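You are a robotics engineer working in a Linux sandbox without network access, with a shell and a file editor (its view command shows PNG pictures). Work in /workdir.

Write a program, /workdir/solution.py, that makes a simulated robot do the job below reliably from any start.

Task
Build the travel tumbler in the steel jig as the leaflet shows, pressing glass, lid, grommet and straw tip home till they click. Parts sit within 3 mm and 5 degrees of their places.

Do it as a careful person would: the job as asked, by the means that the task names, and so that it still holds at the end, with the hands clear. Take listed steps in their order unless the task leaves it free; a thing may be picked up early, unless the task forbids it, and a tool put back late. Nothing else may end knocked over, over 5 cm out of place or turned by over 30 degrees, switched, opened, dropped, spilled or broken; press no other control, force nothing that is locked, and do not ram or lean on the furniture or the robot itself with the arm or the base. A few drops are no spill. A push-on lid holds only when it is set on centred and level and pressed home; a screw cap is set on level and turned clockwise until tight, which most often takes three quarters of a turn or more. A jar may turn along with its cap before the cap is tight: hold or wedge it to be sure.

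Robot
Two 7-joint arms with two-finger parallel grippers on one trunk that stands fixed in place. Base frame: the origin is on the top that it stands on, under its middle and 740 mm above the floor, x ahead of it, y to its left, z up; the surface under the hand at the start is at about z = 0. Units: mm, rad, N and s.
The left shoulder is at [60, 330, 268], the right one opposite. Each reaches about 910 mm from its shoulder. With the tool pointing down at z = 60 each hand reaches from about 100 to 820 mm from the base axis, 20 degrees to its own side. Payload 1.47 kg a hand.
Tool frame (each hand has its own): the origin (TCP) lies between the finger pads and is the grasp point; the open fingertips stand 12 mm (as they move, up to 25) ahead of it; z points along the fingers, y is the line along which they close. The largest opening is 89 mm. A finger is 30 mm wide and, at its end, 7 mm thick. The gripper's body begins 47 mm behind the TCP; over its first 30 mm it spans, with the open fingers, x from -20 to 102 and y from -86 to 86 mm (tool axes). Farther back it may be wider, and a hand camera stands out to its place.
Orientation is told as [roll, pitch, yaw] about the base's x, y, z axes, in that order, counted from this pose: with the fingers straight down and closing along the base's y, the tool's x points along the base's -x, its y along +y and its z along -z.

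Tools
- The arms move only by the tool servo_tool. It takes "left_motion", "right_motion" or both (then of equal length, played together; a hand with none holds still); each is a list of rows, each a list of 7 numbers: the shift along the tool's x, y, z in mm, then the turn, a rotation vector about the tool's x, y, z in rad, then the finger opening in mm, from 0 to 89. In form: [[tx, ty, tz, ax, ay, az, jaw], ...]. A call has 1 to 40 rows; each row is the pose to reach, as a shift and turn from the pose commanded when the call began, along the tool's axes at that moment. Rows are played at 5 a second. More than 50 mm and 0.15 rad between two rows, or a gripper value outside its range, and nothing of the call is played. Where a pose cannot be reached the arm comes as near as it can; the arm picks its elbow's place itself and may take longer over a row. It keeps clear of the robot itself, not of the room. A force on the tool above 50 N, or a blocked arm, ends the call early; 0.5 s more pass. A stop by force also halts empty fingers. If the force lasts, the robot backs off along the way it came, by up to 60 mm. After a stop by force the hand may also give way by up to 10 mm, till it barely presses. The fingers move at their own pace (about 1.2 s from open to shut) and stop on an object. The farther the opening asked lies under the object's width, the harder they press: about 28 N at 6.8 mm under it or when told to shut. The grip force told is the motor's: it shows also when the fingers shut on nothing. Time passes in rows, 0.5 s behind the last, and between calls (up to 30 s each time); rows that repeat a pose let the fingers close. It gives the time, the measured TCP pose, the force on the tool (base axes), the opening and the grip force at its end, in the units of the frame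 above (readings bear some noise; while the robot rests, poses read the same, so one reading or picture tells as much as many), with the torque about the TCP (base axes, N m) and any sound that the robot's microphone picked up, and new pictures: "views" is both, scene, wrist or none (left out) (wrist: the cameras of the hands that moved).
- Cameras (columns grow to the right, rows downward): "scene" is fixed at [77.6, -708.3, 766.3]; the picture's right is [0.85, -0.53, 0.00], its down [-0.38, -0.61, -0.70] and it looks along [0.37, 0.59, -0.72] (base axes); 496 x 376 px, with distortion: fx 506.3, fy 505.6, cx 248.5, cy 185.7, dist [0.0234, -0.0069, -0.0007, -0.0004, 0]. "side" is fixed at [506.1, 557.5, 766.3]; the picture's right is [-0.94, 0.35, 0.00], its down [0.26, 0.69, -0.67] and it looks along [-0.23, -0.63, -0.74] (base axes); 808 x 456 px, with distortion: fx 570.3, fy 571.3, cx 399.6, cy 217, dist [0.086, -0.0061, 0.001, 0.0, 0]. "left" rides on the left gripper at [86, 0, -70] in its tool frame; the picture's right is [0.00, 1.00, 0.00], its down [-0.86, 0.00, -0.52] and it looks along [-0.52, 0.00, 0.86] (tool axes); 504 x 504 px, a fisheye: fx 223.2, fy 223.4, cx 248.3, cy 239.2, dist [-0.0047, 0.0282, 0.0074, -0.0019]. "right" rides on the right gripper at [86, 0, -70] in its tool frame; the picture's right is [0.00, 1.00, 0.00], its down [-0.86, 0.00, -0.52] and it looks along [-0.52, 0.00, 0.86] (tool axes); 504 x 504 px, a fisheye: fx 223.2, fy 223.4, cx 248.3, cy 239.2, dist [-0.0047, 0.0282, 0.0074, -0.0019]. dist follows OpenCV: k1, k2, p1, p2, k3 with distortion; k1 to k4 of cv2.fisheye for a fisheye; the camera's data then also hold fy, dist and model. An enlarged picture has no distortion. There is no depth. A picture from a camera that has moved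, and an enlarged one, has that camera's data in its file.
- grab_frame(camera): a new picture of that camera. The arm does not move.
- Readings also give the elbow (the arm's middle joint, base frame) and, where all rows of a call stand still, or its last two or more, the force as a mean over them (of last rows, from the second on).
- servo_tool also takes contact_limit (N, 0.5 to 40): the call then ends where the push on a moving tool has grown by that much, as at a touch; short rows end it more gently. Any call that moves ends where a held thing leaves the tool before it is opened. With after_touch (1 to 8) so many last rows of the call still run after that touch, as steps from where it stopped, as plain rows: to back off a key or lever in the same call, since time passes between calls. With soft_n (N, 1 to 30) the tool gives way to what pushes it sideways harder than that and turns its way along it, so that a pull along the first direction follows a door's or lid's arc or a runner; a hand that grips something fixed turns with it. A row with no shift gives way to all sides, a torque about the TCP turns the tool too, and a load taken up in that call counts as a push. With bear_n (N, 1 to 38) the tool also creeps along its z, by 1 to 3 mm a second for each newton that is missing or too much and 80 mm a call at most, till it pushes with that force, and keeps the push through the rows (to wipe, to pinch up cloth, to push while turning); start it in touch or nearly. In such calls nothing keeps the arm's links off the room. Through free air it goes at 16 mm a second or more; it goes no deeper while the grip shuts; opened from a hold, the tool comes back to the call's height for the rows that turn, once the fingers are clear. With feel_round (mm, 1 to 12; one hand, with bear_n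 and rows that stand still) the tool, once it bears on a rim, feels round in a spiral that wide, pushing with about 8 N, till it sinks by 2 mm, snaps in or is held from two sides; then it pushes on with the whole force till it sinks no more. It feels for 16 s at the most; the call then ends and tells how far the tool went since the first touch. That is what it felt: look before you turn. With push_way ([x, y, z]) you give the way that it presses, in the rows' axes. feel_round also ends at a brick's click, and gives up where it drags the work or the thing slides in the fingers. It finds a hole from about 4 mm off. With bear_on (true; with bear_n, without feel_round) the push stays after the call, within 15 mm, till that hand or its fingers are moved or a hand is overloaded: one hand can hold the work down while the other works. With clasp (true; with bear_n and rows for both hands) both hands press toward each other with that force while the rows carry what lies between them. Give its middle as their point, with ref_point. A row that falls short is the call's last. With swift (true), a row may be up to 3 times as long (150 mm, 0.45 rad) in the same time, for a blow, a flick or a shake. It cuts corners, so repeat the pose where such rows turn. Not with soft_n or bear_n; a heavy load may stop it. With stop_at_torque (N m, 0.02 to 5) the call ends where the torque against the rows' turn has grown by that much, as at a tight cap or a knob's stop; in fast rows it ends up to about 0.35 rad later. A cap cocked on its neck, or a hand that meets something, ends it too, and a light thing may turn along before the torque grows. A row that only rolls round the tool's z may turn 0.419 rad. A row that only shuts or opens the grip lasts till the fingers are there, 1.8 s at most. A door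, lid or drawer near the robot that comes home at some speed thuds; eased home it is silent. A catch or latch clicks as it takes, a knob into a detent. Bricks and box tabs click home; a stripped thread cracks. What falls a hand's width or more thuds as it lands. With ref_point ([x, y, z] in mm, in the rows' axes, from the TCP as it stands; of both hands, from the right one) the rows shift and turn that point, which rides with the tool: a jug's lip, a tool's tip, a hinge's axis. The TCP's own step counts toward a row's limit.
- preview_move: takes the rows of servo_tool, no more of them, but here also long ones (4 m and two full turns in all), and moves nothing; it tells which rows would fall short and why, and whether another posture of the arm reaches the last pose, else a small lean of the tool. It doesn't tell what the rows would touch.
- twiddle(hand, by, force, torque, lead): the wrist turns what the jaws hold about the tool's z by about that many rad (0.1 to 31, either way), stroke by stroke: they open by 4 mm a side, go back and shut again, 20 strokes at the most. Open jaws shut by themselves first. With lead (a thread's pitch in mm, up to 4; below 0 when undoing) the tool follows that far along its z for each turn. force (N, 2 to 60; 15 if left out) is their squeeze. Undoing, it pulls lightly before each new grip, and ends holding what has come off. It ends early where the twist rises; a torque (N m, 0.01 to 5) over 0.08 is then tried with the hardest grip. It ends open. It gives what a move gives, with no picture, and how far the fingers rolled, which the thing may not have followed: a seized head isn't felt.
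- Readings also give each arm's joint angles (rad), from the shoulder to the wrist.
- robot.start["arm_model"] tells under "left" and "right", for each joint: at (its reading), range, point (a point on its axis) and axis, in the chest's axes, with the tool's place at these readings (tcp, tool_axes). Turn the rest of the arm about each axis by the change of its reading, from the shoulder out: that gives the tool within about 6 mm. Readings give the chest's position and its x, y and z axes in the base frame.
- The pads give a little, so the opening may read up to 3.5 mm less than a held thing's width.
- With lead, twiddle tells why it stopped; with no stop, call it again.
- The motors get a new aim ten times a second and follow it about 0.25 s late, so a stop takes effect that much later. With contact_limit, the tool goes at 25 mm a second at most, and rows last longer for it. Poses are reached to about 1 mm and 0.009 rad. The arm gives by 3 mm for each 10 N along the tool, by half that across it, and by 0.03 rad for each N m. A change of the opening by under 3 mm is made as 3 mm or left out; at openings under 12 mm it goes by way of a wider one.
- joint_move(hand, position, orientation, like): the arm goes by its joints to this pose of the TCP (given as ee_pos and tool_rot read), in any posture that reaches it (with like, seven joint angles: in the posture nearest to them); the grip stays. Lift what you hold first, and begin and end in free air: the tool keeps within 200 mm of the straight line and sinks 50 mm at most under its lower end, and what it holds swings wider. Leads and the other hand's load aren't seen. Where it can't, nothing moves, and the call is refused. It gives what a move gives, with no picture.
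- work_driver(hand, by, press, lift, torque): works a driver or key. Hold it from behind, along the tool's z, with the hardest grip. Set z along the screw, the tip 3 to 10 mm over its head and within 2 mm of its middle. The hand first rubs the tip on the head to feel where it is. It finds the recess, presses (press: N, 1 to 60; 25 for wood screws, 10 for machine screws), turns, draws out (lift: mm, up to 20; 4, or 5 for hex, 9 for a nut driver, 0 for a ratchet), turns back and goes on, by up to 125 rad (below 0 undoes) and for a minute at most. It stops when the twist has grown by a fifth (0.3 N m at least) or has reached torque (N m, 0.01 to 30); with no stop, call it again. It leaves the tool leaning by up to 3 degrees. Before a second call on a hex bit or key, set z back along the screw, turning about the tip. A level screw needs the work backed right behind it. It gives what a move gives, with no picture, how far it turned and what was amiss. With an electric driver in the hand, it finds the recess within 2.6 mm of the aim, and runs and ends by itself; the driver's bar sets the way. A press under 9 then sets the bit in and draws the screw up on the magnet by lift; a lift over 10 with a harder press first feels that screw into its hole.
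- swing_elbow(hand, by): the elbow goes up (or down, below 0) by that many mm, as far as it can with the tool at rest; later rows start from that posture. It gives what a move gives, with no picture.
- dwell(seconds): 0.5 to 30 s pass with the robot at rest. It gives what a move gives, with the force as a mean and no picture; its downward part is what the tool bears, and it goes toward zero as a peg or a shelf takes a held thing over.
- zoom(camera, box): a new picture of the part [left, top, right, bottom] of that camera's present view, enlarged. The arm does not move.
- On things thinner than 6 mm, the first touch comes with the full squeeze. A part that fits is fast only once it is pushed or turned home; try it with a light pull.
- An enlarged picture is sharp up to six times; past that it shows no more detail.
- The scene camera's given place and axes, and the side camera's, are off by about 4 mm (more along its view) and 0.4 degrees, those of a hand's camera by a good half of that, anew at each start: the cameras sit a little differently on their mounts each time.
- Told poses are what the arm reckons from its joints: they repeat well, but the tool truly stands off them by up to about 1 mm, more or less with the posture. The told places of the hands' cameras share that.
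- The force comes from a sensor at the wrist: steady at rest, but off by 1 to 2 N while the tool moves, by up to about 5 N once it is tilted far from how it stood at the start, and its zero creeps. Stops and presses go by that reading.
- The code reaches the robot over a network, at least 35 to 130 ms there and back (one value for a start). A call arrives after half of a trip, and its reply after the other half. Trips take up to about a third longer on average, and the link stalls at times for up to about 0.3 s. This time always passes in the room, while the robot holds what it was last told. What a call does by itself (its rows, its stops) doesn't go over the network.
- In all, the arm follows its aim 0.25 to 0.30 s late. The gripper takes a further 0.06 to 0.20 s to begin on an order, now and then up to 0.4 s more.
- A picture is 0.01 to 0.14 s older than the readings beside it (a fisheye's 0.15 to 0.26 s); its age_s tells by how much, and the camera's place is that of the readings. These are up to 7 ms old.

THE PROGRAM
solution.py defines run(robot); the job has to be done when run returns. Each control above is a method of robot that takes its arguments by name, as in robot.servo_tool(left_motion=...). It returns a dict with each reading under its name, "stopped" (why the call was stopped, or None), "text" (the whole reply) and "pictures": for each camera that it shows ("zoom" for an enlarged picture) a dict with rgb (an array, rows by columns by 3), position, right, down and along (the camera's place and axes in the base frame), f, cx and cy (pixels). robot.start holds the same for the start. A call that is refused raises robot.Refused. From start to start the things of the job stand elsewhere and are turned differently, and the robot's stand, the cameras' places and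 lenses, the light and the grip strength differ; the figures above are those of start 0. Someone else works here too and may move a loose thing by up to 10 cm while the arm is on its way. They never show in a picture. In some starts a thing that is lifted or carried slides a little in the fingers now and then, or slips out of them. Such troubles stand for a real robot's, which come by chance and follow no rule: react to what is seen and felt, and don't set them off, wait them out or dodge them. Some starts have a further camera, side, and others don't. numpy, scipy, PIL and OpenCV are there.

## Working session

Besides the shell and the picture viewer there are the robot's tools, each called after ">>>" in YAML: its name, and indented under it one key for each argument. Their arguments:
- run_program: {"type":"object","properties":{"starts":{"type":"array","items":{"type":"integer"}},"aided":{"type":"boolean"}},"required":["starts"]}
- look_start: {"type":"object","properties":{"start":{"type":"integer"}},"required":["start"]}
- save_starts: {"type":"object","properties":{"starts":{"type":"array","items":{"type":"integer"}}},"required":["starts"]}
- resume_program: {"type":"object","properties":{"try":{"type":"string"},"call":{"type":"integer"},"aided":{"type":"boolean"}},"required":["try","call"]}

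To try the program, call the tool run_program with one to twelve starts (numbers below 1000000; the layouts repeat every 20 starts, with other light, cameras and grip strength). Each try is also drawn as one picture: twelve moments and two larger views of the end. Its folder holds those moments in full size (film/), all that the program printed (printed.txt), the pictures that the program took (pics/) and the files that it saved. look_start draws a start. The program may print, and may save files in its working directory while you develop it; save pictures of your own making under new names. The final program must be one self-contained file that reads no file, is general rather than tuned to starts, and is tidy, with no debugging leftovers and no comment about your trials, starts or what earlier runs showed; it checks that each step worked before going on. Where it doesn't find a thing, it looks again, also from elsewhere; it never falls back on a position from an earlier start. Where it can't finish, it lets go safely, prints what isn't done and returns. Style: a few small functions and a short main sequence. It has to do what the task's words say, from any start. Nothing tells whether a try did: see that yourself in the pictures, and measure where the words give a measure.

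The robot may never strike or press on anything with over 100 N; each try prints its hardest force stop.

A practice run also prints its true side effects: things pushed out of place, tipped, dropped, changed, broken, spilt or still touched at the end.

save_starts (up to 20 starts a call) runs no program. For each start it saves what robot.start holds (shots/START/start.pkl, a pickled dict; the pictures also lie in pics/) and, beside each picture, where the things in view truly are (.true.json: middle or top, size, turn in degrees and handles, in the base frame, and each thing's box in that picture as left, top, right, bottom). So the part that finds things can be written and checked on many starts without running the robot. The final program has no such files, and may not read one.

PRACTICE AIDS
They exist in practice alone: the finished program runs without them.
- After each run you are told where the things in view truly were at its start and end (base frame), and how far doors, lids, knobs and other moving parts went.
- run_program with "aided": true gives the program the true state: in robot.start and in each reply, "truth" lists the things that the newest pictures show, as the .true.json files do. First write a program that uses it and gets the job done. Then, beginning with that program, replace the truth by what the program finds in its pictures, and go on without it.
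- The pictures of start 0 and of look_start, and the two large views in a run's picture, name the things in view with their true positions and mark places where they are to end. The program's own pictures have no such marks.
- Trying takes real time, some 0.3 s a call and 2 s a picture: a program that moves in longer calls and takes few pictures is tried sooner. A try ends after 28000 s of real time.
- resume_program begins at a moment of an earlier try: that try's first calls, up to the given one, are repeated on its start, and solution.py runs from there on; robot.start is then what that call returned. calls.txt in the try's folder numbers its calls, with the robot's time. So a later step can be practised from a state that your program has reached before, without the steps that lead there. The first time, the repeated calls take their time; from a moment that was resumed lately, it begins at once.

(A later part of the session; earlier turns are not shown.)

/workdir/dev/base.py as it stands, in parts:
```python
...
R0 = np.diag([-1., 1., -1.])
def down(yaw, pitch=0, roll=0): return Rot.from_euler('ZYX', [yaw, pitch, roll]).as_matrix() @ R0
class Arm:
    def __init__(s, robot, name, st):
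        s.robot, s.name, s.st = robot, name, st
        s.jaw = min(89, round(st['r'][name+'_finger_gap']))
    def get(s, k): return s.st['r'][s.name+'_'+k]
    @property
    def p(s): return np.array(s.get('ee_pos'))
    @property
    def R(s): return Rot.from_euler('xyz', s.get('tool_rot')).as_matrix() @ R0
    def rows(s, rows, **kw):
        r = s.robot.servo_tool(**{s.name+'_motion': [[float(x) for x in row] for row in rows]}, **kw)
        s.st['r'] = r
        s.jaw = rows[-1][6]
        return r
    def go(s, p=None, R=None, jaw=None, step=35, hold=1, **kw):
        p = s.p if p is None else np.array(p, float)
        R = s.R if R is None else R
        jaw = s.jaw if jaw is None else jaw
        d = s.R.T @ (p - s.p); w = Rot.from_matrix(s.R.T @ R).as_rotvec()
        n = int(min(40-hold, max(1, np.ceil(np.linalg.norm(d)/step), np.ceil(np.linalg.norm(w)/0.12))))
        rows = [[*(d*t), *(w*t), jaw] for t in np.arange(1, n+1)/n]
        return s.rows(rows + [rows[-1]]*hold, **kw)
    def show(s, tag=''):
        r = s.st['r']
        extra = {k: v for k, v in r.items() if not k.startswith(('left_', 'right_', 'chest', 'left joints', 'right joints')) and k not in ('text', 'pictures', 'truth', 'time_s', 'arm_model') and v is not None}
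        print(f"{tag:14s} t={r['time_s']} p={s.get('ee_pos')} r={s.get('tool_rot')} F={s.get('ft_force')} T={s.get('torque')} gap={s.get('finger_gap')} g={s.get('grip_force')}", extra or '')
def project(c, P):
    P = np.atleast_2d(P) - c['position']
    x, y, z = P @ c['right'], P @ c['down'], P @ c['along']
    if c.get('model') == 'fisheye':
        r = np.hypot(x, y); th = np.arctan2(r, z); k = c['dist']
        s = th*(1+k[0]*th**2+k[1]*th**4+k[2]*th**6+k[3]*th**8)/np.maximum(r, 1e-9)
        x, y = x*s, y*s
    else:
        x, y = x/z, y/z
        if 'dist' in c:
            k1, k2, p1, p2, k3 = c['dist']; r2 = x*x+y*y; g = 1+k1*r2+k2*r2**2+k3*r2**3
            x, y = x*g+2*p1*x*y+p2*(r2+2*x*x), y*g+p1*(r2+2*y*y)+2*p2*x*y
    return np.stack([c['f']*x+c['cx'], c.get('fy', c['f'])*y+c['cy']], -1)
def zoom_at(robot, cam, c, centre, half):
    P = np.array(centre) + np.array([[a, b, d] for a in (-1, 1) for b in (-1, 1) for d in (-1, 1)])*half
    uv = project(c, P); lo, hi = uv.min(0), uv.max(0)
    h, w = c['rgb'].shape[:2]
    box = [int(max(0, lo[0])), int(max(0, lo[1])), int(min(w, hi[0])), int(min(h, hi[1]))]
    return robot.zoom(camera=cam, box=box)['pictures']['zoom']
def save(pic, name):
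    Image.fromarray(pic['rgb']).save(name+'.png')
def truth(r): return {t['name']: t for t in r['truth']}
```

```bash
cd /workdir && d=$(ls -d runs/* | tail -1); sed -e 's/F=.*gap/gap/' $d/printed.txt | head -46 | cut -c1-90; tail -8 $d/printed.txt | cut -c1-400
```

```text
a              t=1.6 p=[362.4, 46.9, 199.9] r=[0.0, 0.0, 0.0] gap=88.7 g=0.1 
still          t=2.7 p=[362.5, 47.0, 200.2] r=[0.0, 0.0, 0.0] gap=88.7 g=0.0 
still          t=3.8 p=[362.5, 47.0, 200.1] r=[0.0, 0.0, 0.0] gap=88.7 g=0.0 
still          t=4.8 p=[362.5, 47.0, 200.1] r=[0.0, 0.0, 0.0] gap=88.7 g=0.0 
x 0.25         t=6.0 p=[362.5, 47.0, 200.1] r=[0.0, 0.0, 0.0] gap=88.7 g=0.1 
x 0.25         t=7.0 p=[362.5, 47.0, 200.1] r=[0.0, 0.0, 0.0] gap=88.7 g=0.0 
x 0.25         t=8.1 p=[361.0, 46.7, 200.1] r=[0.0, 0.0, 0.0] gap=88.7 g=0.0 
x 0.25         t=9.1 p=[361.1, 46.8, 200.1] r=[0.0, 0.0, 0.0] gap=88.7 g=0.1 
x 0.25         t=10.2 p=[361.1, 46.8, 200.1] r=[0.0, 0.0, 0.0] gap=88.7 g=0.1 
x 0.25         t=11.2 p=[361.1, 46.8, 200.1] r=[0.0, 0.0, 0.0] gap=88.7 g=0.0 
x 0.25         t=12.3 p=[361.1, 46.8, 200.1] r=[0.0, 0.0, 0.0] gap=88.7 g=0.1 
x 0.25         t=13.3 p=[361.1, 46.8, 200.1] r=[0.0, 0.0, 0.0] gap=88.7 g=0.1 
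x -0.25        t=14.4 p=[361.1, 46.8, 200.1] r=[0.0, 0.0, 0.0] gap=88.7 g=0.1 
x -0.25        t=15.4 p=[361.1, 46.8, 200.1] r=[0.0, 0.0, 0.0] gap=88.7 g=0.1 
x -0.25        t=16.5 p=[361.1, 46.8, 200.1] r=[0.0, 0.0, 0.0] gap=88.7 g=0.1 
x -0.25        t=17.5 p=[361.1, 46.8, 200.1] r=[0.0, 0.0, 0.0] gap=88.7 g=0.1 
x -0.25        t=18.6 p=[361.1, 46.8, 200.1] r=[0.0, 0.0, 0.0] gap=88.7 g=0.0 
x -0.25        t=19.6 p=[361.1, 46.8, 200.1] r=[0.0, 0.0, 0.0] gap=88.7 g=0.0 
x -0.25        t=20.7 p=[362.5, 46.8, 199.9] r=[0.0, 0.0, 0.0] gap=88.7 g=0.1 
x -0.25        t=21.8 p=[362.4, 46.8, 200.0] r=[0.0, 0.0, 0.0] gap=88.7 g=0.1 
y 0.5          t=22.8 p=[362.4, 46.8, 199.9] r=[0.0, 0.0, 0.0] gap=88.7 g=0.2 
y 0.5          t=23.9 p=[361.6, 47.5, 200.0] r=[0.0, 0.0, 0.0] gap=88.7 g=0.1 
y 0.5          t=25.0 p=[362.3, 48.4, 199.9] r=[0.0, 0.0, 0.0] gap=88.7 g=0.0 
y 0.5          t=26.1 p=[362.3, 48.3, 199.9] r=[0.0, 0.0, 0.0] gap=88.7 g=0.0 
y -0.5         t=27.1 p=[362.3, 48.3, 199.9] r=[0.0, 0.0, 0.0] gap=88.7 g=0.2 
y -0.5         t=28.2 p=[362.3, 48.3, 199.9] r=[0.0, 0.0, 0.0] gap=88.7 g=0.0 
y -0.5         t=29.4 p=[362.5, 46.6, 200.0] r=[0.0, 0.0, 0.0] gap=88.7 g=0.0 
y -0.5         t=30.5 p=[362.5, 46.7, 200.0] r=[0.0, 0.0, 0.0] gap=88.7 g=0.1 
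z 20           t=31.7 p=[362.2, 47.0, 179.9] r=[0.0, 0.0, 0.0] gap=88.7 g=0.1 
z -20          t=33.0 p=[362.3, 47.0, 199.7] r=[0.0, 0.0, 0.0] gap=88.7 g=0.0 
z 20           t=34.2 p=[362.5, 47.0, 180.0] r=[0.0, 0.0, 0.0] gap=88.7 g=0.1 
z -20          t=35.5 p=[362.4, 46.9, 199.6] r=[0.0, 0.0, 0.0] gap=88.7 g=0.0 
z 20           t=36.8 p=[362.3, 47.4, 180.2] r=[0.0, 0.0, 0.0] gap=88.7 g=0.2 
z -20          t=38.0 p=[362.5, 46.7, 200.1] r=[0.0, 0.0, 0.0] gap=88.7 g=0.0 
z 20           t=39.3 p=[362.5, 46.8, 180.0] r=[0.0, 0.0, 0.0] gap=88.7 g=0.0 
z -20          t=40.5 p=[362.2, 47.1, 200.6] r=[0.0, 0.0, 0.0] gap=88.7 g=0.0 
z 20           t=41.8 p=[362.5, 46.7, 179.8] r=[0.0, 0.0, 0.0] gap=88.7 g=0.1 
z -20          t=43.1 p=[362.3, 46.8, 199.7] r=[0.0, 0.0, 0.0] gap=88.7 g=0.0 
ry 0.003       t=44.1 p=[362.3, 46.8, 199.5] r=[0.0, 0.0, 0.0] gap=88.7 g=0.0 
ry 0.003       t=45.2 p=[362.3, 46.8, 199.6] r=[0.0, 0.0, 0.0] gap=88.7 g=0.0 
ry 0.003       t=46.3 p=[361.9, 46.7, 199.9] r=[-0.002, 0.012, 0.0] gap=88.7 g=0.2 
ry 0.003       t=47.4 p=[362.0, 46.7, 199.9] r=[-0.002, 0.012, 0.0] gap=88.7 g=0.0 
ry -0.003      t=48.4 p=[361.9, 46.7, 199.9] r=[-0.002, 0.012, 0.0] gap=88.7 g=0.0 
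ry -0.003      t=49.5 p=[362.0, 46.7, 199.9] r=[-0.002, 0.012, 0.0] gap=88.7 g=0.1 
ry -0.003      t=50.6 p=[361.8, 46.6, 199.9] r=[0.0, 0.0, 0.0] gap=88.7 g=0.1 
ry -0.003      t=51.7 p=[361.8, 46.6, 199.9] r=[0.0, 0.0, 0.0] gap=88.7 g=0.1 
touch 89       t=59.6 p=[252.8, 46.3, 12.4] r=[0.0, 0.0, 0.0] F=[0.2, -0.1, 0.3] T=[0.02, 0.02, 0.0] gap=88.7 g=0.0 {'stopped': "stopped in row 21 (left hand): the force on the tool changed by as much as was asked; the commanded pose now lies on the row's line, as far along as the tool got", 'stopped in row 21 (left hand)': "the force on the tool changed by as much as was asked; the commanded pose
touch 70       t=67.3 p=[252.1, 46.6, 18.6] r=[0.0, 0.0, 0.0] F=[0.1, -0.2, 0.5] T=[0.04, 0.01, 0.01] gap=70.0 g=0.1 {'stopped': "stopped in row 17 (left hand): the force on the tool changed by as much as was asked; the commanded pose now lies on the row's line, as far along as the tool got", 'stopped in row 17 (left hand)': "the force on the tool changed by as much as was asked; the commanded pos
touch 58       t=74.2 p=[252.2, 46.4, 21.6] r=[0.0, 0.0, 0.0] F=[0.4, -0.2, 0.6] T=[0.02, 0.05, 0.0] gap=58.0 g=0.1 {'stopped': "stopped in row 15 (left hand): the force on the tool changed by as much as was asked; the commanded pose now lies on the row's line, as far along as the tool got", 'stopped in row 15 (left hand)': "the force on the tool changed by as much as was asked; the commanded pose
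touch 48       t=81.3 p=[252.5, 47.2, 23.3] r=[0.0, 0.0, 0.0] F=[0.0, 0.1, 0.3] T=[-0.01, 0.01, 0.01] gap=47.9 g=0.0 {'stopped': "stopped in row 14 (left hand): the force on the tool changed by as much as was asked; the commanded pose now lies on the row's line, as far along as the tool got", 'stopped in row 14 (left hand)': "the force on the tool changed by as much as was asked; the commanded pos
touch 25       t=88.0 p=[252.2, 46.9, 25.2] r=[0.0, 0.0, 0.0] F=[0.4, 0.2, 0.7] T=[-0.03, 0.06, 0.0] gap=24.8 g=0.0 {'stopped': "stopped in row 12 (left hand): the force on the tool changed by as much as was asked; the commanded pose now lies on the row's line, as far along as the tool got", 'stopped in row 12 (left hand)': "the force on the tool changed by as much as was asked; the commanded pose
touch 15       t=94.5 p=[251.8, 47.3, 25.1] r=[0.0, 0.0, 0.0] F=[0.1, 0.1, 0.3] T=[-0.01, 0.0, 0.0] gap=14.8 g=0.0 {'stopped': "stopped in row 12 (left hand): the force on the tool changed by as much as was asked; the commanded pose now lies on the row's line, as far along as the tool got", 'stopped in row 12 (left hand)': "the force on the tool changed by as much as was asked; the commanded pose 
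touch 8        t=100.8 p=[251.7, 47.2, 25.2] r=[0.0, 0.0, 0.009] F=[0.2, -0.1, 0.7] T=[0.02, 0.03, 0.01] gap=8.0 g=0.0 {'stopped': "stopped in row 13 (left hand): the force on the tool changed by as much as was asked; the commanded pose now lies on the row's line, as far along as the tool got", 'stopped in row 13 (left hand)': "the force on the tool changed by as much as was asked; the commanded p
touch 0        t=107.1 p=[252.1, 46.9, 24.5] r=[0.0, 0.0, 0.0] F=[0.1, 0.1, 0.7] T=[0.0, 0.03, 0.0] gap=0.0 g=22.9 {'stopped': "stopped in row 13 (left hand): the force on the tool changed by as much as was asked; the commanded pose now lies on the row's line, as far along as the tool got", 'stopped in row 13 (left hand)': "the force on the tool changed by as much as was asked; the commanded pose 
```

```bash
cd /workdir && python3 -c "
import pickle
for i in range(20):
    s=pickle.load(open(f'shots/{i}/start.pkl','rb'))
    print(i,s['left_joint angles'],s['right_joint angles'])
"
python3 - <<'EOF'
import re
s=open('/workdir/dev/base.py').read()
a=s.index('class Arm:'); b=s.index('def project')
new='''class Arm:
    def __init__(s, robot, name, st):
        s.robot, s.name, s.st = robot, name, st
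        s.jaw = min(89, round(st['r'][name+'_finger_gap']))
        s.cp, s.cR = s.p, s.R
    def get(s, k): return s.st['r'][s.name+'_'+k]
    @property
    def p(s): return np.array(s.get('ee_pos'))
    @property
    def F(s): return np.array(s.get('ft_force'))
    @property
    def R(s): return Rot.from_euler('xyz', s.get('tool_rot')).as_matrix() @ R0
    def rows(s, rows, **kw):
        r = s.robot.servo_tool(**{s.name+'_motion': [[float(x) for x in row] for row in rows]}, **kw)
        s.st['r'] = r
        s.jaw = rows[-1][6]
        s.cp = s.cp + s.cR @ np.array(rows[-1][:3]); s.cR = s.cR @ Rot.from_rotvec(rows[-1][3:6]).as_matrix()
        if r['stopped'] or 'bear_n' in kw or 'soft_n' in kw:
            s.cp = s.p - s.F*np.array([.15, .15, .3])
            if Rot.from_matrix(s.cR.T @ s.R).magnitude() > 0.01: s.cR = s.R
        elif np.linalg.norm(s.F) < 3.5:
            e = s.p - s.cp
            s.cp = s.cp + e*(1 if np.linalg.norm(e) > 1.5 else 0.25)
        return r
    def go(s, p=None, yaw=None, jaw=None, step=35, hold=1, R=None, **kw):
        p = s.cp if p is None else np.array(p, float)
        if R is None: R = s.cR if yaw is None else down(yaw)
        jaw = s.jaw if jaw is None else jaw
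        d = s.cR.T @ (p - s.cp); w = Rot.from_matrix(s.cR.T @ R).as_rotvec()
        n = int(min(40-hold, max(1, np.ceil(np.linalg.norm(d)/step), np.ceil(np.linalg.norm(w)/0.12))))
        rows = [[*(d*t), *(w*t), jaw] for t in np.arange(1, n+1)/n]
        return s.rows(rows + [rows[-1]]*hold, **kw)
    def z(s, z, **kw): return s.go([s.cp[0], s.cp[1], z], **kw)
    def show(s, tag=''):
        r = s.st['r']
        lines = [l for l in r['text'].split('\\n') if not l.startswith(('left_', 'right_', 'chest', 'left joints', 'right joints', 'time_s'))]
        print(f"{tag:10s} t={r['time_s']} p={s.get('ee_pos')} r={s.get('tool_rot')} F={s.get('ft_force')} T={s.get('torque')} gap={s.get('finger_gap')} g={s.get('grip_force')}", ' | '.join(l[:160].replace('the force on the tool changed by as much as was asked; the commanded pose now lies on the row\\'s line, as far along as the tool got','touch') for l in lines))
'''
open('/workdir/dev/base.py','w').write(s[:a]+new+s[b:])
EOF
cat > dev/p3.py <<'EOF'
def ahead(w): return np.interp(w, [0, 8, 25, 48, 58, 70, 89], [24.5, 25.2, 25.2, 23.3, 21.6, 18.6, 12.4])
def tr(robot, n):
    r = robot.grab_frame(camera='scene'); t = truth(r).get(n); print('   truth', t and (n, t['centre'], t['tilt'], t['foot_top_z'], t['yaw']))
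    return t
def pick(robot, A, t, w, tipz, yaw, opening):
    c = t['centre']
    A.z(260); A.go([c[0], c[1], 260], yaw, jaw=opening)
    A.z(tipz+ahead(w)+30); A.z(tipz+ahead(w), step=10); A.show('at')
    A.go(jaw=max(0, w-8), hold=2); A.show('grip')
    A.z(A.cp[2]+30, step=8); A.z(260); A.show('lift')
def profile(A, z0, z1, dz, fmax):
    A.z(z0); A.show('above')
    z = z0
    while z > z1:
        z -= dz
        A.z(z); A.show('down')
        if A.F[2] > fmax: break
def run(robot):
    st = {'r': robot.start}
    L, Rr = Arm(robot, 'left', st), Arm(robot, 'right', st)
    T = truth(robot.start)
    j = np.array(T['steel jig']['centre'])
    Rr.go([300, -420, 330])
    Y = np.pi/2
    pick(robot, L, T['silicone boot'], 59, 33-12, Y, 80)
    L.go([j[0], j[1], 120]); save(robot.grab_frame(camera='left')['pictures']['left'], 'boot_held')
    profile(L, 22+16+21.5+2, 30, 3, 8)
    L.go(jaw=75); L.z(120); tr(robot, 'silicone boot')
    pick(robot, L, T['slim tumbler glass'], 49, 135-35, Y, 75)
    L.go([j[0], j[1], 200]); save(robot.grab_frame(camera='left')['pictures']['left'], 'glass_held')
    profile(L, 38+95+23.3+2, 110, 3, 38)
    L.go(jaw=75); L.z(220); tr(robot, 'slim tumbler glass')
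EOF
cat dev/base.py dev/p3.py > solution.py
```

```text
0 [0.606, 0.201, 0.133, 1.559, -0.026, 1.384, -2.4] [-1.079, -0.223, 0.737, 1.927, 0.152, 1.384, 2.758]
1 [0.696, -0.22, -0.026, 1.955, -0.005, 1.408, -2.466] [1.326, -0.7, -0.799, 2.26, -0.485, 1.429, -2.407]
2 [0.857, -0.293, -0.195, 2.068, -0.058, 1.363, -2.461] [1.285, -0.775, -0.712, 2.173, -0.475, 1.602, -2.428]
3 [0.648, -0.419, -0.297, 2.271, -0.124, 1.278, -2.728] [1.016, -0.452, -0.361, 2.077, -0.155, 1.494, -2.442]
4 [0.531, 0.185, 0.201, 1.641, -0.038, 1.319, -2.403] [-0.962, -0.433, 0.288, 2.176, 0.12, 1.382, 2.419]
5 [0.737, -0.246, -0.072, 2.016, -0.017, 1.372, -2.471] [1.29, -0.738, -0.794, 2.314, -0.506, 1.415, -2.41]
6 [0.681, -0.251, -0.031, 1.904, -0.009, 1.487, -2.491] [1.073, -0.71, -0.428, 2.21, -0.274, 1.593, -2.409]
7 [0.677, -0.304, -0.052, 1.995, -0.016, 1.45, -2.515] [1.281, -0.764, -0.749, 2.251, -0.492, 1.511, -2.419]
8 [0.77, 0.084, 0.094, 1.787, -0.009, 1.271, -2.276] [-1.201, -0.403, 0.656, 2.232, 0.255, 1.244, 2.471]
9 [0.843, 0.134, 0.054, 1.597, -0.007, 1.41, -2.243] [-0.923, -0.424, 0.234, 2.185, 0.098, 1.37, 2.414]
10 [0.644, -0.241, 0.007, 1.969, 0.007, 1.412, -2.498] [1.285, -0.787, -0.684, 2.108, -0.468, 1.684, -2.433]
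11 [0.738, -0.14, -0.237, 2.08, -0.035, 1.199, -2.627] [1.372, -0.606, -0.831, 2.22, -0.442, 1.379, -2.414]
12 [0.567, -0.136, 0.145, 2.0, 0.023, 1.278, -2.436] [1.253, -0.822, -0.698, 2.211, -0.49, 1.613, -2.431]
13 [0.581, -0.178, 0.103, 1.934, 0.019, 1.384, -2.461] [1.349, -0.642, -0.834, 2.276, -0.475, 1.358, -2.407]
14 [0.932, -0.499, -0.323, 2.206, -0.154, 1.415, -2.47] [1.094, -0.461, -0.436, 2.196, -0.192, 1.375, -2.403]
15 [0.866, -0.309, -0.209, 2.094, -0.065, 1.349, -2.461] [1.52, -0.777, -0.864, 1.957, -0.569, 1.724, -2.414]
16 [0.833, -0.155, -0.328, 2.066, -0.052, 1.222, -2.616] [1.065, -0.595, -0.426, 2.215, -0.234, 1.482, -2.414]
17 [0.555, 0.237, 0.204, 1.705, -0.051, 1.204, -2.37] [-1.044, -0.515, 0.538, 2.255, 0.262, 1.346, 2.517]
18 [0.696, -0.211, -0.019, 1.96, -0.003, 1.391, -2.463] [1.258, -0.801, -0.723, 2.248, -0.497, 1.557, -2.426]
19 [0.728, -0.236, -0.065, 2.128, -0.016, 1.248, -2.471] [1.072, -0.689, -0.431, 2.225, -0.269, 1.564, -2.407]
```

>>> run_program:
  starts: [5]
  aided: true

```text
start 5: the program ran to its end; ended at 70 s after 51 calls; force stops 0; side effects: none; picture: runs/005_start5/film.png
truly, at the start (base frame, mm): steel jig middle [362.0, 47.0, 11.0], turned -152.0 degrees; silicone boot middle [290.0, 215.0, 19.0], turned 85.0 degrees; cork band middle [400.0, 206.0, 26.0], turned 85.0 degrees; carry ring middle [298.0, 307.0, 11.0], turned 145.0 degrees; long steel straw middle [391.0, -257.0, 103.0], turned 87.0 degrees; slim tumbler glass middle [407.0, 300.0, 70.0], turned 85.0 degrees; tumbler lid middle [395.0, -165.0, 19.0], turned 87.0 degrees; straw grommet middle [285.0, -160.0, 15.0], turned 87.0 degrees; straw tip middle [281.0, -252.0, 21.0], turned 87.0 degrees; red lid tray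 middle [338.0, -210.0, 15.0], turned -93.0 degrees; tumbler leaflet middle [592.0, 63.0, 133.0], turned -90.0 degrees; red body tray middle [349.0, 257.0, 7.0], turned -95.0 degrees; tea towel middle [490.0, -499.0, 23.0], its own corners [[623.0, -412.0, 22.0], [606.0, -496.0, 1.0], [393.0, -536.0, 1.0], [514.0, -472.0, 45.0]], 24% lying open
truly, at the end (base frame, mm): steel jig middle [362.0, 47.0, 11.0], turned -152.0 degrees; silicone boot middle [319.0, 211.0, 19.0], turned 75.0 degrees; cork band middle [400.0, 206.0, 26.0], turned 85.0 degrees; carry ring middle [298.0, 307.0, 11.0], turned 145.0 degrees; long steel straw middle [391.0, -257.0, 103.0], turned 87.0 degrees; slim tumbler glass middle [364.0, 47.0, 77.0], turned 79.0 degrees; tumbler lid middle [395.0, -165.0, 19.0], turned 87.0 degrees; straw grommet middle [285.0, -160.0, 15.0], turned 87.0 degrees; straw tip middle [281.0, -252.0, 21.0], turned 87.0 degrees; tumbler leaflet middle [592.0, 63.0, 133.0], turned -90.0 degrees; red body tray middle [349.0, 257.0, 7.0], turned -95.0 degrees; red lid tray middle [338.0, -210.0, 15.0], turned -93.0 degrees; tea towel middle [490.0, -499.0, 23.0], its own corners [[623.0, -412.0, 22.0], [606.0, -496.0, 1.0], [393.0, -536.0, 1.0], [514.0, -472.0, 45.0]], 24% lying open
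g=0.2 
grip       t=40.6 p=[407.2, 299.3, 123.3] r=[0.0, 0.0, 1.572] F=[0.1, -0.2, 0.5] T=[0.03, 0.03, 0.0] gap=48.5 g=26.8 
lift       t=44.0 p=[407.1, 300.0, 260.0] r=[0.0, 0.0, 1.572] F=[0.1, -0.2, -0.9] T=[0.04, 0.03, -0.01] gap=48.5 g=27.0 
above      t=48.0 p=[362.4, 46.9, 158.4] r=[-0.002, 0.0, 1.572] F=[-0.1, 0.1, -0.9] T=[-0.02, -0.01, 0.0] gap=47.6 g=26.0 
down       t=49.0 p=[362.4, 47.0, 154.9] r=[0.0, -0.002, 1.572] F=[0.3, -0.2, -0.6] T=[0.03, 0.06, 0.0] gap=47.6 g=25.8 
down       t=50.1 p=[362.6, 47.0, 152.7] r=[0.0, 0.0, 1.572] F=[0.2, 0.0, -1.0] T=[0.0, 0.03, 0.0] gap=47.6 g=26.1 
down       t=51.2 p=[362.6, 47.1, 149.3] r=[0.0, 0.0, 1.572] F=[0.1, -0.1, -0.9] T=[0.02, 0.02, 0.0] gap=47.6 g=25.8 
down       t=52.2 p=[362.4, 47.1, 146.5] r=[-0.002, 0.0, 1.572] F=[0.1, -0.1, -0.9] T=[0.01, 0.02, -0.01] gap=47.6 g=26.0 
down       t=53.3 p=[362.5, 46.9, 143.3] r=[0.0, 0.0, 1.572] F=[0.2, 0.0, -0.7] T=[0.0, 0.03, 0.01] gap=47.6 g=25.9 
down       t=54.4 p=[362.4, 46.9, 140.0] r=[0.0, 0.0, 1.572] F=[0.2, -0.1, -0.7] T=[0.03, 0.04, 0.01] gap=47.6 g=26.2 
down       t=55.5 p=[362.4, 46.8, 137.3] r=[0.0, 0.0, 1.572] F=[0.0, 0.1, -0.9] T=[-0.01, 0.0, 0.0] gap=47.6 g=26.1 
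down       t=56.6 p=[362.5, 46.7, 137.1] r=[0.0, -0.002, 1.572] F=[-1.7, 1.2, 4.4] T=[0.1, 0.06, 0.0] gap=47.6 g=25.7 
down       t=57.6 p=[362.9, 46.4, 137.2] r=[0.003, -0.004, 1.573] F=[-3.4, 2.9, 10.5] T=[0.22, 0.26, 0.0] gap=47.6 g=26.1 
down       t=58.7 p=[363.3, 46.0, 137.2] r=[0.0, 0.0, 1.573] F=[-3.9, 3.4, 15.5] T=[0.18, 0.28, -0.03] gap=47.6 g=25.7 
down       t=59.7 p=[364.3, 45.1, 137.1] r=[0.0, 0.0, 1.573] F=[-5.2, 4.8, 20.8] T=[0.23, 0.38, -0.02] gap=47.6 g=26.0 
down       t=60.8 p=[364.9, 44.3, 136.5] r=[-0.002, 0.005, 1.571] F=[-5.7, 4.3, 25.9] T=[0.15, 0.44, -0.05] gap=47.6 g=26.5 
down       t=61.9 p=[365.0, 43.7, 133.9] r=[0.0, 0.007, 1.569] F=[-5.6, 3.8, 25.4] T=[0.03, 0.39, -0.04] gap=47.6 g=26.7 
down       t=63.0 p=[364.5, 44.0, 130.7] r=[-0.003, 0.005, 1.57] F=[-6.2, 4.5, 26.0] T=[0.1, 0.38, -0.01] gap=47.6 g=26.0 
down       t=64.0 p=[364.3, 43.4, 127.6] r=[-0.003, 0.004, 1.569] F=[-6.6, 4.2, 25.6] T=[0.11, 0.36, -0.01] gap=47.6 g=26.6 
down       t=65.1 p=[363.9, 43.7, 122.8] r=[-0.007, 0.005, 1.569] F=[-6.0, 1.9, 21.5] T=[0.09, 0.24, 0.0] gap=47.6 g=26.4 
down       t=66.2 p=[364.1, 43.2, 119.9] r=[-0.005, 0.005, 1.569] F=[-7.0, 1.8, 22.7] T=[0.12, 0.26, 0.0] gap=47.6 g=26.3 
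   truth ('slim tumbler glass', [364.0, 47.0, 77.0], 0, [12.0, 142.0], 79.0)
```

```bash
cd /workdir && d=$(ls -d runs/* | tail -1); cat $d/printed.txt | cut -c1-250
```

```text
at         t=10.5 p=[289.3, 215.4, 42.2] r=[-0.004, 0.0, 1.572] F=[-0.2, -0.2, 0.0] T=[0.0, -0.02, 0.01] gap=80.1 g=0.0 
grip       t=12.4 p=[289.8, 215.1, 42.4] r=[-0.004, 0.0, 1.572] F=[0.0, -0.3, 0.2] T=[0.05, 0.0, 0.01] gap=50.8 g=0.0 
lift       t=16.1 p=[290.2, 215.0, 259.9] r=[-0.004, 0.0, 1.572] F=[0.1, 0.1, 0.0] T=[-0.03, 0.01, 0.0] gap=50.8 g=0.1 
above      t=19.9 p=[362.0, 46.5, 61.5] r=[-0.002, 0.0, 1.572] F=[0.4, 0.2, 0.1] T=[-0.03, 0.05, 0.0] gap=50.8 g=0.1 
down       t=21.0 p=[362.1, 46.7, 58.6] r=[-0.002, 0.0, 1.572] F=[0.0, -0.2, 0.1] T=[0.04, 0.01, 0.01] gap=50.8 g=0.0 
down       t=22.0 p=[362.0, 46.4, 55.4] r=[-0.002, 0.0, 1.572] F=[0.2, -0.2, 0.1] T=[0.03, 0.03, -0.01] gap=50.8 g=0.0 
down       t=23.1 p=[362.1, 46.6, 52.7] r=[-0.002, 0.0, 1.572] F=[0.0, -0.1, 0.2] T=[0.02, 0.0, 0.0] gap=50.8 g=0.0 
down       t=24.2 p=[361.8, 46.5, 49.5] r=[-0.002, 0.0, 1.572] F=[0.2, -0.2, 0.0] T=[0.04, 0.03, 0.0] gap=50.8 g=0.1 
down       t=25.2 p=[362.3, 46.0, 46.4] r=[-0.002, 0.0, 1.572] F=[-0.1, -0.1, 0.3] T=[0.01, -0.01, 0.0] gap=50.8 g=0.0 
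down       t=26.3 p=[362.8, 45.8, 44.9] r=[-0.002, 0.0, 1.572] F=[0.3, 0.2, 2.8] T=[0.04, 0.1, 0.0] gap=50.8 g=0.2 
down       t=27.3 p=[363.1, 45.8, 44.7] r=[0.0, 0.0, 1.572] F=[-1.5, 1.8, 11.0] T=[0.23, 0.21, -0.06] gap=51.7 g=2.4 
   truth ('silicone boot', [319.0, 211.0, 19.0], 0, [5.0, 33.0], 75.0)
at         t=38.2 p=[407.2, 299.3, 123.3] r=[-0.002, 0.0, 1.572] F=[-0.1, 0.0, -0.1] T=[-0.01, 0.0, 0.0] gap=74.8 g=0.2 
grip       t=40.6 p=[407.2, 299.3, 123.3] r=[0.0, 0.0, 1.572] F=[0.1, -0.2, 0.5] T=[0.03, 0.03, 0.0] gap=48.5 g=26.8 
lift       t=44.0 p=[407.1, 300.0, 260.0] r=[0.0, 0.0, 1.572] F=[0.1, -0.2, -0.9] T=[0.04, 0.03, -0.01] gap=48.5 g=27.0 
above      t=48.0 p=[362.4, 46.9, 158.4] r=[-0.002, 0.0, 1.572] F=[-0.1, 0.1, -0.9] T=[-0.02, -0.01, 0.0] gap=47.6 g=26.0 
down       t=49.0 p=[362.4, 47.0, 154.9] r=[0.0, -0.002, 1.572] F=[0.3, -0.2, -0.6] T=[0.03, 0.06, 0.0] gap=47.6 g=25.8 
down       t=50.1 p=[362.6, 47.0, 152.7] r=[0.0, 0.0, 1.572] F=[0.2, 0.0, -1.0] T=[0.0, 0.03, 0.0] gap=47.6 g=26.1 
down       t=51.2 p=[362.6, 47.1, 149.3] r=[0.0, 0.0, 1.572] F=[0.1, -0.1, -0.9] T=[0.02, 0.02, 0.0] gap=47.6 g=25.8 
down       t=52.2 p=[362.4, 47.1, 146.5] r=[-0.002, 0.0, 1.572] F=[0.1, -0.1, -0.9] T=[0.01, 0.02, -0.01] gap=47.6 g=26.0 
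down       t=53.3 p=[362.5, 46.9, 143.3] r=[0.0, 0.0, 1.572] F=[0.2, 0.0, -0.7] T=[0.0, 0.03, 0.01] gap=47.6 g=25.9 
down       t=54.4 p=[362.4, 46.9, 140.0] r=[0.0, 0.0, 1.572] F=[0.2, -0.1, -0.7] T=[0.03, 0.04, 0.01] gap=47.6 g=26.2 
down       t=55.5 p=[362.4, 46.8, 137.3] r=[0.0, 0.0, 1.572] F=[0.0, 0.1, -0.9] T=[-0.01, 0.0, 0.0] gap=47.6 g=26.1 
down       t=56.6 p=[362.5, 46.7, 137.1] r=[0.0, -0.002, 1.572] F=[-1.7, 1.2, 4.4] T=[0.1, 0.06, 0.0] gap=47.6 g=25.7 
down       t=57.6 p=[362.9, 46.4, 137.2] r=[0.003, -0.004, 1.573] F=[-3.4, 2.9, 10.5] T=[0.22, 0.26, 0.0] gap=47.6 g=26.1 
down       t=58.7 p=[363.3, 46.0, 137.2] r=[0.0, 0.0, 1.573] F=[-3.9, 3.4, 15.5] T=[0.18, 0.28, -0.03] gap=47.6 g=25.7 
down       t=59.7 p=[364.3, 45.1, 137.1] r=[0.0, 0.0, 1.573] F=[-5.2, 4.8, 20.8] T=[0.23, 0.38, -0.02] gap=47.6 g=26.0 
down       t=60.8 p=[364.9, 44.3, 136.5] r=[-0.002, 0.005, 1.571] F=[-5.7, 4.3, 25.9] T=[0.15, 0.44, -0.05] gap=47.6 g=26.5 
down       t=61.9 p=[365.0, 43.7, 133.9] r=[0.0, 0.007, 1.569] F=[-5.6, 3.8, 25.4] T=[0.03, 0.39, -0.04] gap=47.6 g=26.7 
down       t=63.0 p=[364.5, 44.0, 130.7] r=[-0.003, 0.005, 1.57] F=[-6.2, 4.5, 26.0] T=[0.1, 0.38, -0.01] gap=47.6 g=26.0 
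down       t=64.0 p=[364.3, 43.4, 127.6] r=[-0.003, 0.004, 1.569] F=[-6.6, 4.2, 25.6] T=[0.11, 0.36, -0.01] gap=47.6 g=26.6 
down       t=65.1 p=[363.9, 43.7, 122.8] r=[-0.007, 0.005, 1.569] F=[-6.0, 1.9, 21.5] T=[0.09, 0.24, 0.0] gap=47.6 g=26.4 
down       t=66.2 p=[364.1, 43.2, 119.9] r=[-0.005, 0.005, 1.569] F=[-7.0, 1.8, 22.7] T=[0.12, 0.26, 0.0] gap=47.6 g=26.3 
   truth ('slim tumbler glass', [364.0, 47.0, 77.0], 0, [12.0, 142.0], 79.0)
```

```bash
cd /workdir && cat > dev/p3.py <<'EOF'
def ahead(w): return np.interp(w, [0, 8, 25, 48, 58, 70, 89], [24.5, 25.2, 25.2, 23.3, 21.6, 18.6, 12.4])
def tr(robot, n, cam='scene'):
    r = robot.grab_frame(camera=cam); t = truth(r).get(n); print('   truth', t and (n, t['centre'], t['tilt'], t['foot_top_z'], t['yaw']))
    return t
def pick(robot, A, t, w, tipz, yaw, opening, H=260):
    c = t['centre']; n = t['name']
    A.z(H); A.go([c[0], c[1], H], yaw, jaw=opening)
    for k in range(3):
        A.z(max(t['foot_top_z'][1], tipz)+ahead(opening)+15)
        c2 = tr(robot, n, A.name)['centre']
        if np.hypot(c2[0]-c[0], c2[1]-c[1]) < 1.5: break
        c = c2; A.go([c[0], c[1], A.cp[2]])
    A.z(tipz+ahead(w), step=10)
    A.go(jaw=max(0, w-8), hold=2); A.show('grip')
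    A.z(A.cp[2]+35, step=8); A.z(H); A.show('lift')
def profile(A, z0, z1, dz, fmax):
    A.z(z0); A.show('above')
    A.z(z1, step=2, contact_limit=2.5); A.show('touch')
    while A.cp[2] > z1:
        A.z(A.cp[2]-dz); A.show('down')
        if A.F[2] > fmax: break
def pics(robot, A, n, half):
    pic = robot.grab_frame(camera=A.name)['pictures'][A.name]; save(pic, n+'_w')
    save(zoom_at(robot, A.name, pic, A.p-[0,0,half], np.array([30,30,half])), n)
def run(robot):
    st = {'r': robot.start}
    L, Rr = Arm(robot, 'left', st), Arm(robot, 'right', st)
    T = truth(robot.start)
    j = np.array(T['steel jig']['centre'])
    Rr.go([300, -420, 330])
    Y = np.pi/2
    pick(robot, L, T['silicone boot'], 59, 33-12, Y, 80)
    L.go([j[0], j[1], 120]); pics(robot, L, 'boot', 30)
    profile(L, 22+16+21.5+10, 30, 2, 8)
    L.go(jaw=75); L.z(120); tr(robot, 'silicone boot')
    pick(robot, L, T['slim tumbler glass'], 49, 135-35, Y, 75)
    L.go([j[0], j[1], 200]); pics(robot, L, 'glass', 60)
    profile(L, 40+95+23.3+10, 120, 2, 22)
    L.go(jaw=75); L.z(220); t = tr(robot, 'slim tumbler glass')
    L.go(jaw=38, hold=2); profile(L, t['foot_top_z'][1]+30, 150, 2, 40)
    L.z(220); tr(robot, 'slim tumbler glass')
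    pick(robot, L, T['cork band'], 57, 47-20, Y, 80)
    L.go([j[0], j[1], 220]); pics(robot, L, 'band', 30)
    profile(L, 145+22+21.6+10, 90, 3, 8)
    L.go(jaw=75); L.z(220); tr(robot, 'cork band')
    t = T['carry ring']; a = np.radians(t['yaw']); t = dict(t)
    print(t)
EOF
cat dev/base.py dev/p3.py > solution.py; cat > dev/last.sh <<'EOF'
cd /workdir; d=$(ls -d runs/* | tail -1); echo $d; sed -e 's/ r=\[[^]]*\]//' -e 's/ T=\[[^]]*\]//' $d/printed.txt | cut -c1-${1:-220}
EOF
```

```text
(no output)
```

>>> run_program:
  starts: [1]
  aided: true

```text
start 1: the program ran to its end; ended at 112 s after 75 calls; force stops 0; side effects: none; picture: runs/006_start1/film.png
truly, at the start (base frame, mm): steel jig middle [200.0, 73.0, 11.0], turned 96.0 degrees; silicone boot middle [232.0, 242.0, 19.0], turned 91.0 degrees; cork band middle [342.0, 244.0, 26.0], turned 91.0 degrees; carry ring middle [230.0, 335.0, 11.0], turned 151.0 degrees; long steel straw middle [349.0, -251.0, 103.0], turned 91.0 degrees; slim tumbler glass middle [340.0, 338.0, 70.0], turned 91.0 degrees; tumbler lid middle [348.0, -159.0, 19.0], turned 91.0 degrees; straw grommet middle [238.0, -160.0, 15.0], turned 91.0 degrees; straw tip middle [239.0, -252.0, 21.0], turned 91.0 degrees; red lid tray middle [294.0, -207.0, 15.0], turned -89.0 degrees; tumbler leaflet middle [563.0, 52.0, 133.0], turned -91.0 degrees; tea towel middle [440.0, -499.0, 23.0], its own corners [[573.0, -412.0, 22.0], [556.0, -496.0, 1.0], [343.0, -536.0, 1.0], [464.0, -472.0, 45.0]], 24% lying open; red body tray middle [286.0, 290.0, 7.0], turned -89.0 degrees
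truly, at the end (base frame, mm): steel jig middle [200.0, 73.0, 11.0], turned 96.0 degrees; silicone boot middle [200.0, 72.0, 26.0], turned 92.0 degrees; cork band middle [201.0, 73.0, 95.0], turned 91.0 degrees; carry ring middle [230.0, 335.0, 11.0], turned 151.0 degrees; long steel straw middle [349.0, -251.0, 103.0], turned 91.0 degrees; slim tumbler glass middle [200.0, 72.0, 81.0], turned 91.0 degrees; tumbler lid middle [348.0, -159.0, 19.0], turned 91.0 degrees; straw grommet middle [238.0, -160.0, 15.0], turned 91.0 degrees; straw tip middle [239.0, -252.0, 21.0], turned 91.0 degrees; red body tray middle [286.0, 290.0, 7.0], turned -89.0 degrees; tea towel middle [440.0, -499.0, 23.0], its own corners [[573.0, -412.0, 22.0], [556.0, -496.0, 1.0], [343.0, -536.0, 1.0], [464.0, -472.0, 45.0]], 24% lying open; red lid tray middle [294.0, -207.0, 15.0], turned -89.0 degrees; tumbler leaflet middle [563.0, 52.0, 133.0], turned -91.0 degrees
 gap=38.0 g=0.0 
touch      t=69.5 p=[199.6, 72.6, 169.4] r=[0.005, -0.002, 1.567] F=[0.1, 0.3, 0.9] T=[0.02, 0.03, 0.01] gap=38.0 g=0.2 stopped in row 6 (left hand): touch
down       t=70.5 p=[199.9, 72.7, 169.4] r=[0.003, 0.002, 1.567] F=[-0.3, -0.1, 4.4] T=[0.03, 0.02, 0.0] gap=38.0 g=0.4 
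down       t=71.6 p=[200.3, 72.1, 169.5] r=[0.005, 0.0, 1.567] F=[-0.8, 2.2, 9.3] T=[0.11, 0.1, 0.0] gap=38.4 g=0.9 
down       t=72.6 p=[200.4, 71.8, 169.4] r=[0.007, 0.0, 1.569] F=[-0.8, 3.2, 13.5] T=[0.17, 0.13, 0.0] gap=38.9 g=2.6 
down       t=74.3 p=[200.5, 71.8, 169.1] r=[0.0, 0.005, 1.567] F=[-2.1, 4.3, 16.8] T=[0.17, 0.24, -0.02] gap=39.6 g=3.0 
down       t=76.0 p=[200.7, 71.7, 167.7] r=[0.004, 0.005, 1.571] F=[-2.5, 5.2, 22.0] T=[0.3, 0.21, -0.05] gap=43.7 g=9.7 
down       t=77.1 p=[201.0, 71.3, 169.6] r=[0.004, 0.002, 1.572] F=[-2.8, 6.8, 26.8] T=[0.35, 0.35, 0.0] gap=35.6 g=5.1 
down       t=78.1 p=[200.9, 70.5, 169.4] r=[0.004, 0.0, 1.572] F=[-2.4, 8.4, 31.5] T=[0.47, 0.35, 0.02] gap=36.1 g=5.9 
down       t=79.2 p=[201.1, 70.7, 169.3] r=[0.005, 0.002, 1.572] F=[-3.3, 9.2, 35.4] T=[0.5, 0.38, 0.02] gap=36.3 g=6.9 
down       t=81.3 p=[201.5, 70.1, 169.2] r=[0.007, -0.002, 1.573] F=[-4.2, 9.9, 39.7] T=[0.56, 0.49, 0.01] gap=36.8 g=9.0 
down       t=83.1 p=[201.3, 70.0, 168.7] r=[0.003, 0.002, 1.571] F=[-3.9, 11.3, 43.9] T=[0.69, 0.34, 0.02] gap=39.6 g=12.9 
   truth ('slim tumbler glass', [200.0, 72.0, 81.0], 0, [16.0, 146.0], 92.0)
   truth ('cork band', [342.0, 244.0, 26.0], 0, [5.0, 47.0], 91.0)
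grip       t=93.2 p=[341.8, 243.0, 48.6] r=[0.002, 0.0, 1.567] F=[0.1, 0.1, 0.6] T=[-0.01, 0.04, 0.01] gap=56.8 g=24.0 
lift       t=97.1 p=[342.3, 243.4, 260.1] r=[0.002, 0.0, 1.567] F=[0.1, 0.0, 0.1] T=[0.01, 0.01, -0.01] gap=56.8 g=24.3 
above      t=101.0 p=[200.1, 73.4, 198.6] r=[0.002, -0.002, 1.569] F=[0.1, 0.1, 0.2] T=[-0.01, 0.02, 0.01] gap=56.8 g=24.8 
touch      t=107.8 p=[199.8, 72.9, 117.5] r=[0.002, -0.002, 1.569] F=[0.0, 0.4, 1.1] T=[-0.01, 0.01, 0.0] gap=56.8 g=24.7 stopped in row 31 (left hand): the force on the tool changed by as much as was asked; the commanded pose now lies on the row's line, as far along as the tool go
down       t=108.9 p=[200.0, 72.6, 117.5] r=[0.002, -0.002, 1.569] F=[-0.9, 2.9, 8.3] T=[0.06, 0.07, 0.0] gap=56.8 g=24.2 
   truth ('cork band', [201.0, 73.0, 95.0], 0, [74.0, 116.0], 91.0)
{'name': 'carry ring', 'centre': [230.0, 335.0, 11.0], 'size': [80.0, 57.0, 12.0], 'yaw': 151.0, 'tilt': 0, 'foot_top_z': [5.0, 17.0]}
```

```bash
bash /workdir/dev/last.sh
```

```text
runs/006_start1
   truth ('silicone boot', [232.0, 242.0, 19.0], 0, [5.0, 33.0], 91.0)
grip       t=14.0 p=[232.3, 242.3, 43.0] F=[-0.7, 0.1, 2.4] gap=52.4 g=3.9 
lift       t=17.9 p=[232.0, 241.6, 260.1] F=[0.0, -0.1, 0.0] gap=52.4 g=3.4 
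above      t=21.9 p=[200.1, 73.7, 70.0] F=[0.2, -0.1, 0.1] gap=52.4 g=2.9 
touch      t=25.0 p=[199.9, 73.0, 48.9] F=[0.1, 0.0, -0.1] gap=52.0 g=3.0 stopped in row 12 (left hand): the force on the tool changed by as much as was asked; the commanded pose now lies on the row's line, as far along 
down       t=26.0 p=[200.0, 72.8, 48.6] F=[-0.3, 0.7, 2.9] gap=52.4 g=3.5 
down       t=27.1 p=[199.9, 72.2, 47.2] F=[-0.4, 1.2, 5.5] gap=52.4 g=3.9 
down       t=28.1 p=[199.8, 72.1, 45.6] F=[0.6, 0.4, 5.7] gap=52.4 g=4.2 
down       t=29.2 p=[200.1, 72.6, 44.0] F=[0.5, 1.9, 8.3] gap=52.9 g=4.8 
   truth ('silicone boot', [201.0, 73.0, 26.0], 0, [12.0, 40.0], 91.0)
   truth ('slim tumbler glass', [340.0, 338.0, 70.0], 0, [5.0, 135.0], 91.0)
grip       t=42.6 p=[340.8, 337.6, 123.0] F=[-0.1, -0.1, 0.4] gap=48.8 g=27.5 
lift       t=45.9 p=[340.3, 337.9, 260.9] F=[0.2, 0.2, -1.0] gap=48.8 g=26.7 
above      t=50.0 p=[199.8, 73.4, 167.9] F=[0.0, 0.0, -1.0] gap=48.8 g=27.5 
touch      t=54.5 p=[200.3, 73.2, 135.1] F=[0.2, 0.1, 1.0] gap=48.8 g=26.6 stopped in row 19 (left hand): the force on the tool changed by as much as was asked; the commanded pose now lies on the row's line, as far along
down       t=55.5 p=[200.3, 72.9, 135.0] F=[-0.4, 1.2, 5.2] gap=48.8 g=27.6 
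down       t=56.6 p=[200.1, 72.5, 134.5] F=[-0.5, 2.3, 9.8] gap=48.8 g=27.6 
down       t=57.6 p=[200.1, 72.3, 134.4] F=[-0.5, 2.5, 11.8] gap=48.8 g=27.4 
down       t=58.7 p=[200.3, 71.4, 134.2] F=[-1.9, 3.1, 16.4] gap=48.3 g=27.3 
down       t=59.8 p=[200.3, 72.0, 133.6] F=[-3.6, 5.0, 20.4] gap=48.3 g=27.3 heard: snap
down       t=60.8 p=[200.7, 71.6, 133.5] F=[-4.3, 6.2, 24.3] gap=48.3 g=27.4 
   truth ('slim tumbler glass', [200.0, 72.0, 81.0], 0, [16.0, 146.0], 91.0)
above      t=67.7 p=[199.6, 73.5, 175.8] F=[0.2, 0.1, 0.2] gap=38.0 g=0.0 
touch      t=69.5 p=[199.6, 72.6, 169.4] F=[0.1, 0.3, 0.9] gap=38.0 g=0.2 stopped in row 6 (left hand): touch
down       t=70.5 p=[199.9, 72.7, 169.4] F=[-0.3, -0.1, 4.4] gap=38.0 g=0.4 
down       t=71.6 p=[200.3, 72.1, 169.5] F=[-0.8, 2.2, 9.3] gap=38.4 g=0.9 
down       t=72.6 p=[200.4, 71.8, 169.4] F=[-0.8, 3.2, 13.5] gap=38.9 g=2.6 
down       t=74.3 p=[200.5, 71.8, 169.1] F=[-2.1, 4.3, 16.8] gap=39.6 g=3.0 
down       t=76.0 p=[200.7, 71.7, 167.7] F=[-2.5, 5.2, 22.0] gap=43.7 g=9.7 
down       t=77.1 p=[201.0, 71.3, 169.6] F=[-2.8, 6.8, 26.8] gap=35.6 g=5.1 
down       t=78.1 p=[200.9, 70.5, 169.4] F=[-2.4, 8.4, 31.5] gap=36.1 g=5.9 
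down       t=79.2 p=[201.1, 70.7, 169.3] F=[-3.3, 9.2, 35.4] gap=36.3 g=6.9 
down       t=81.3 p=[201.5, 70.1, 169.2] F=[-4.2, 9.9, 39.7] gap=36.8 g=9.0 
down       t=83.1 p=[201.3, 70.0, 168.7] F=[-3.9, 11.3, 43.9] gap=39.6 g=12.9 
   truth ('slim tumbler glass', [200.0, 72.0, 81.0], 0, [16.0, 146.0], 92.0)
   truth ('cork band', [342.0, 244.0, 26.0], 0, [5.0, 47.0], 91.0)
grip       t=93.2 p=[341.8, 243.0, 48.6] F=[0.1, 0.1, 0.6] gap=56.8 g=24.0 
lift       t=97.1 p=[342.3, 243.4, 260.1] F=[0.1, 0.0, 0.1] gap=56.8 g=24.3 
above      t=101.0 p=[200.1, 73.4, 198.6] F=[0.1, 0.1, 0.2] gap=56.8 g=24.8 
touch      t=107.8 p=[199.8, 72.9, 117.5] F=[0.0, 0.4, 1.1] gap=56.8 g=24.7 stopped in row 31 (left hand): the force on the tool changed by as much as was asked; the commanded pose now lies on the row's line, as far alon
down       t=108.9 p=[200.0, 72.6, 117.5] F=[-0.9, 2.9, 8.3] gap=56.8 g=24.2 
   truth ('cork band', [201.0, 73.0, 95.0], 0, [74.0, 116.0], 91.0)
{'name': 'carry ring', 'centre': [230.0, 335.0, 11.0], 'size': [80.0, 57.0, 12.0], 'yaw': 151.0, 'tilt': 0, 'foot_top_z': [5.0, 17.0]}
```

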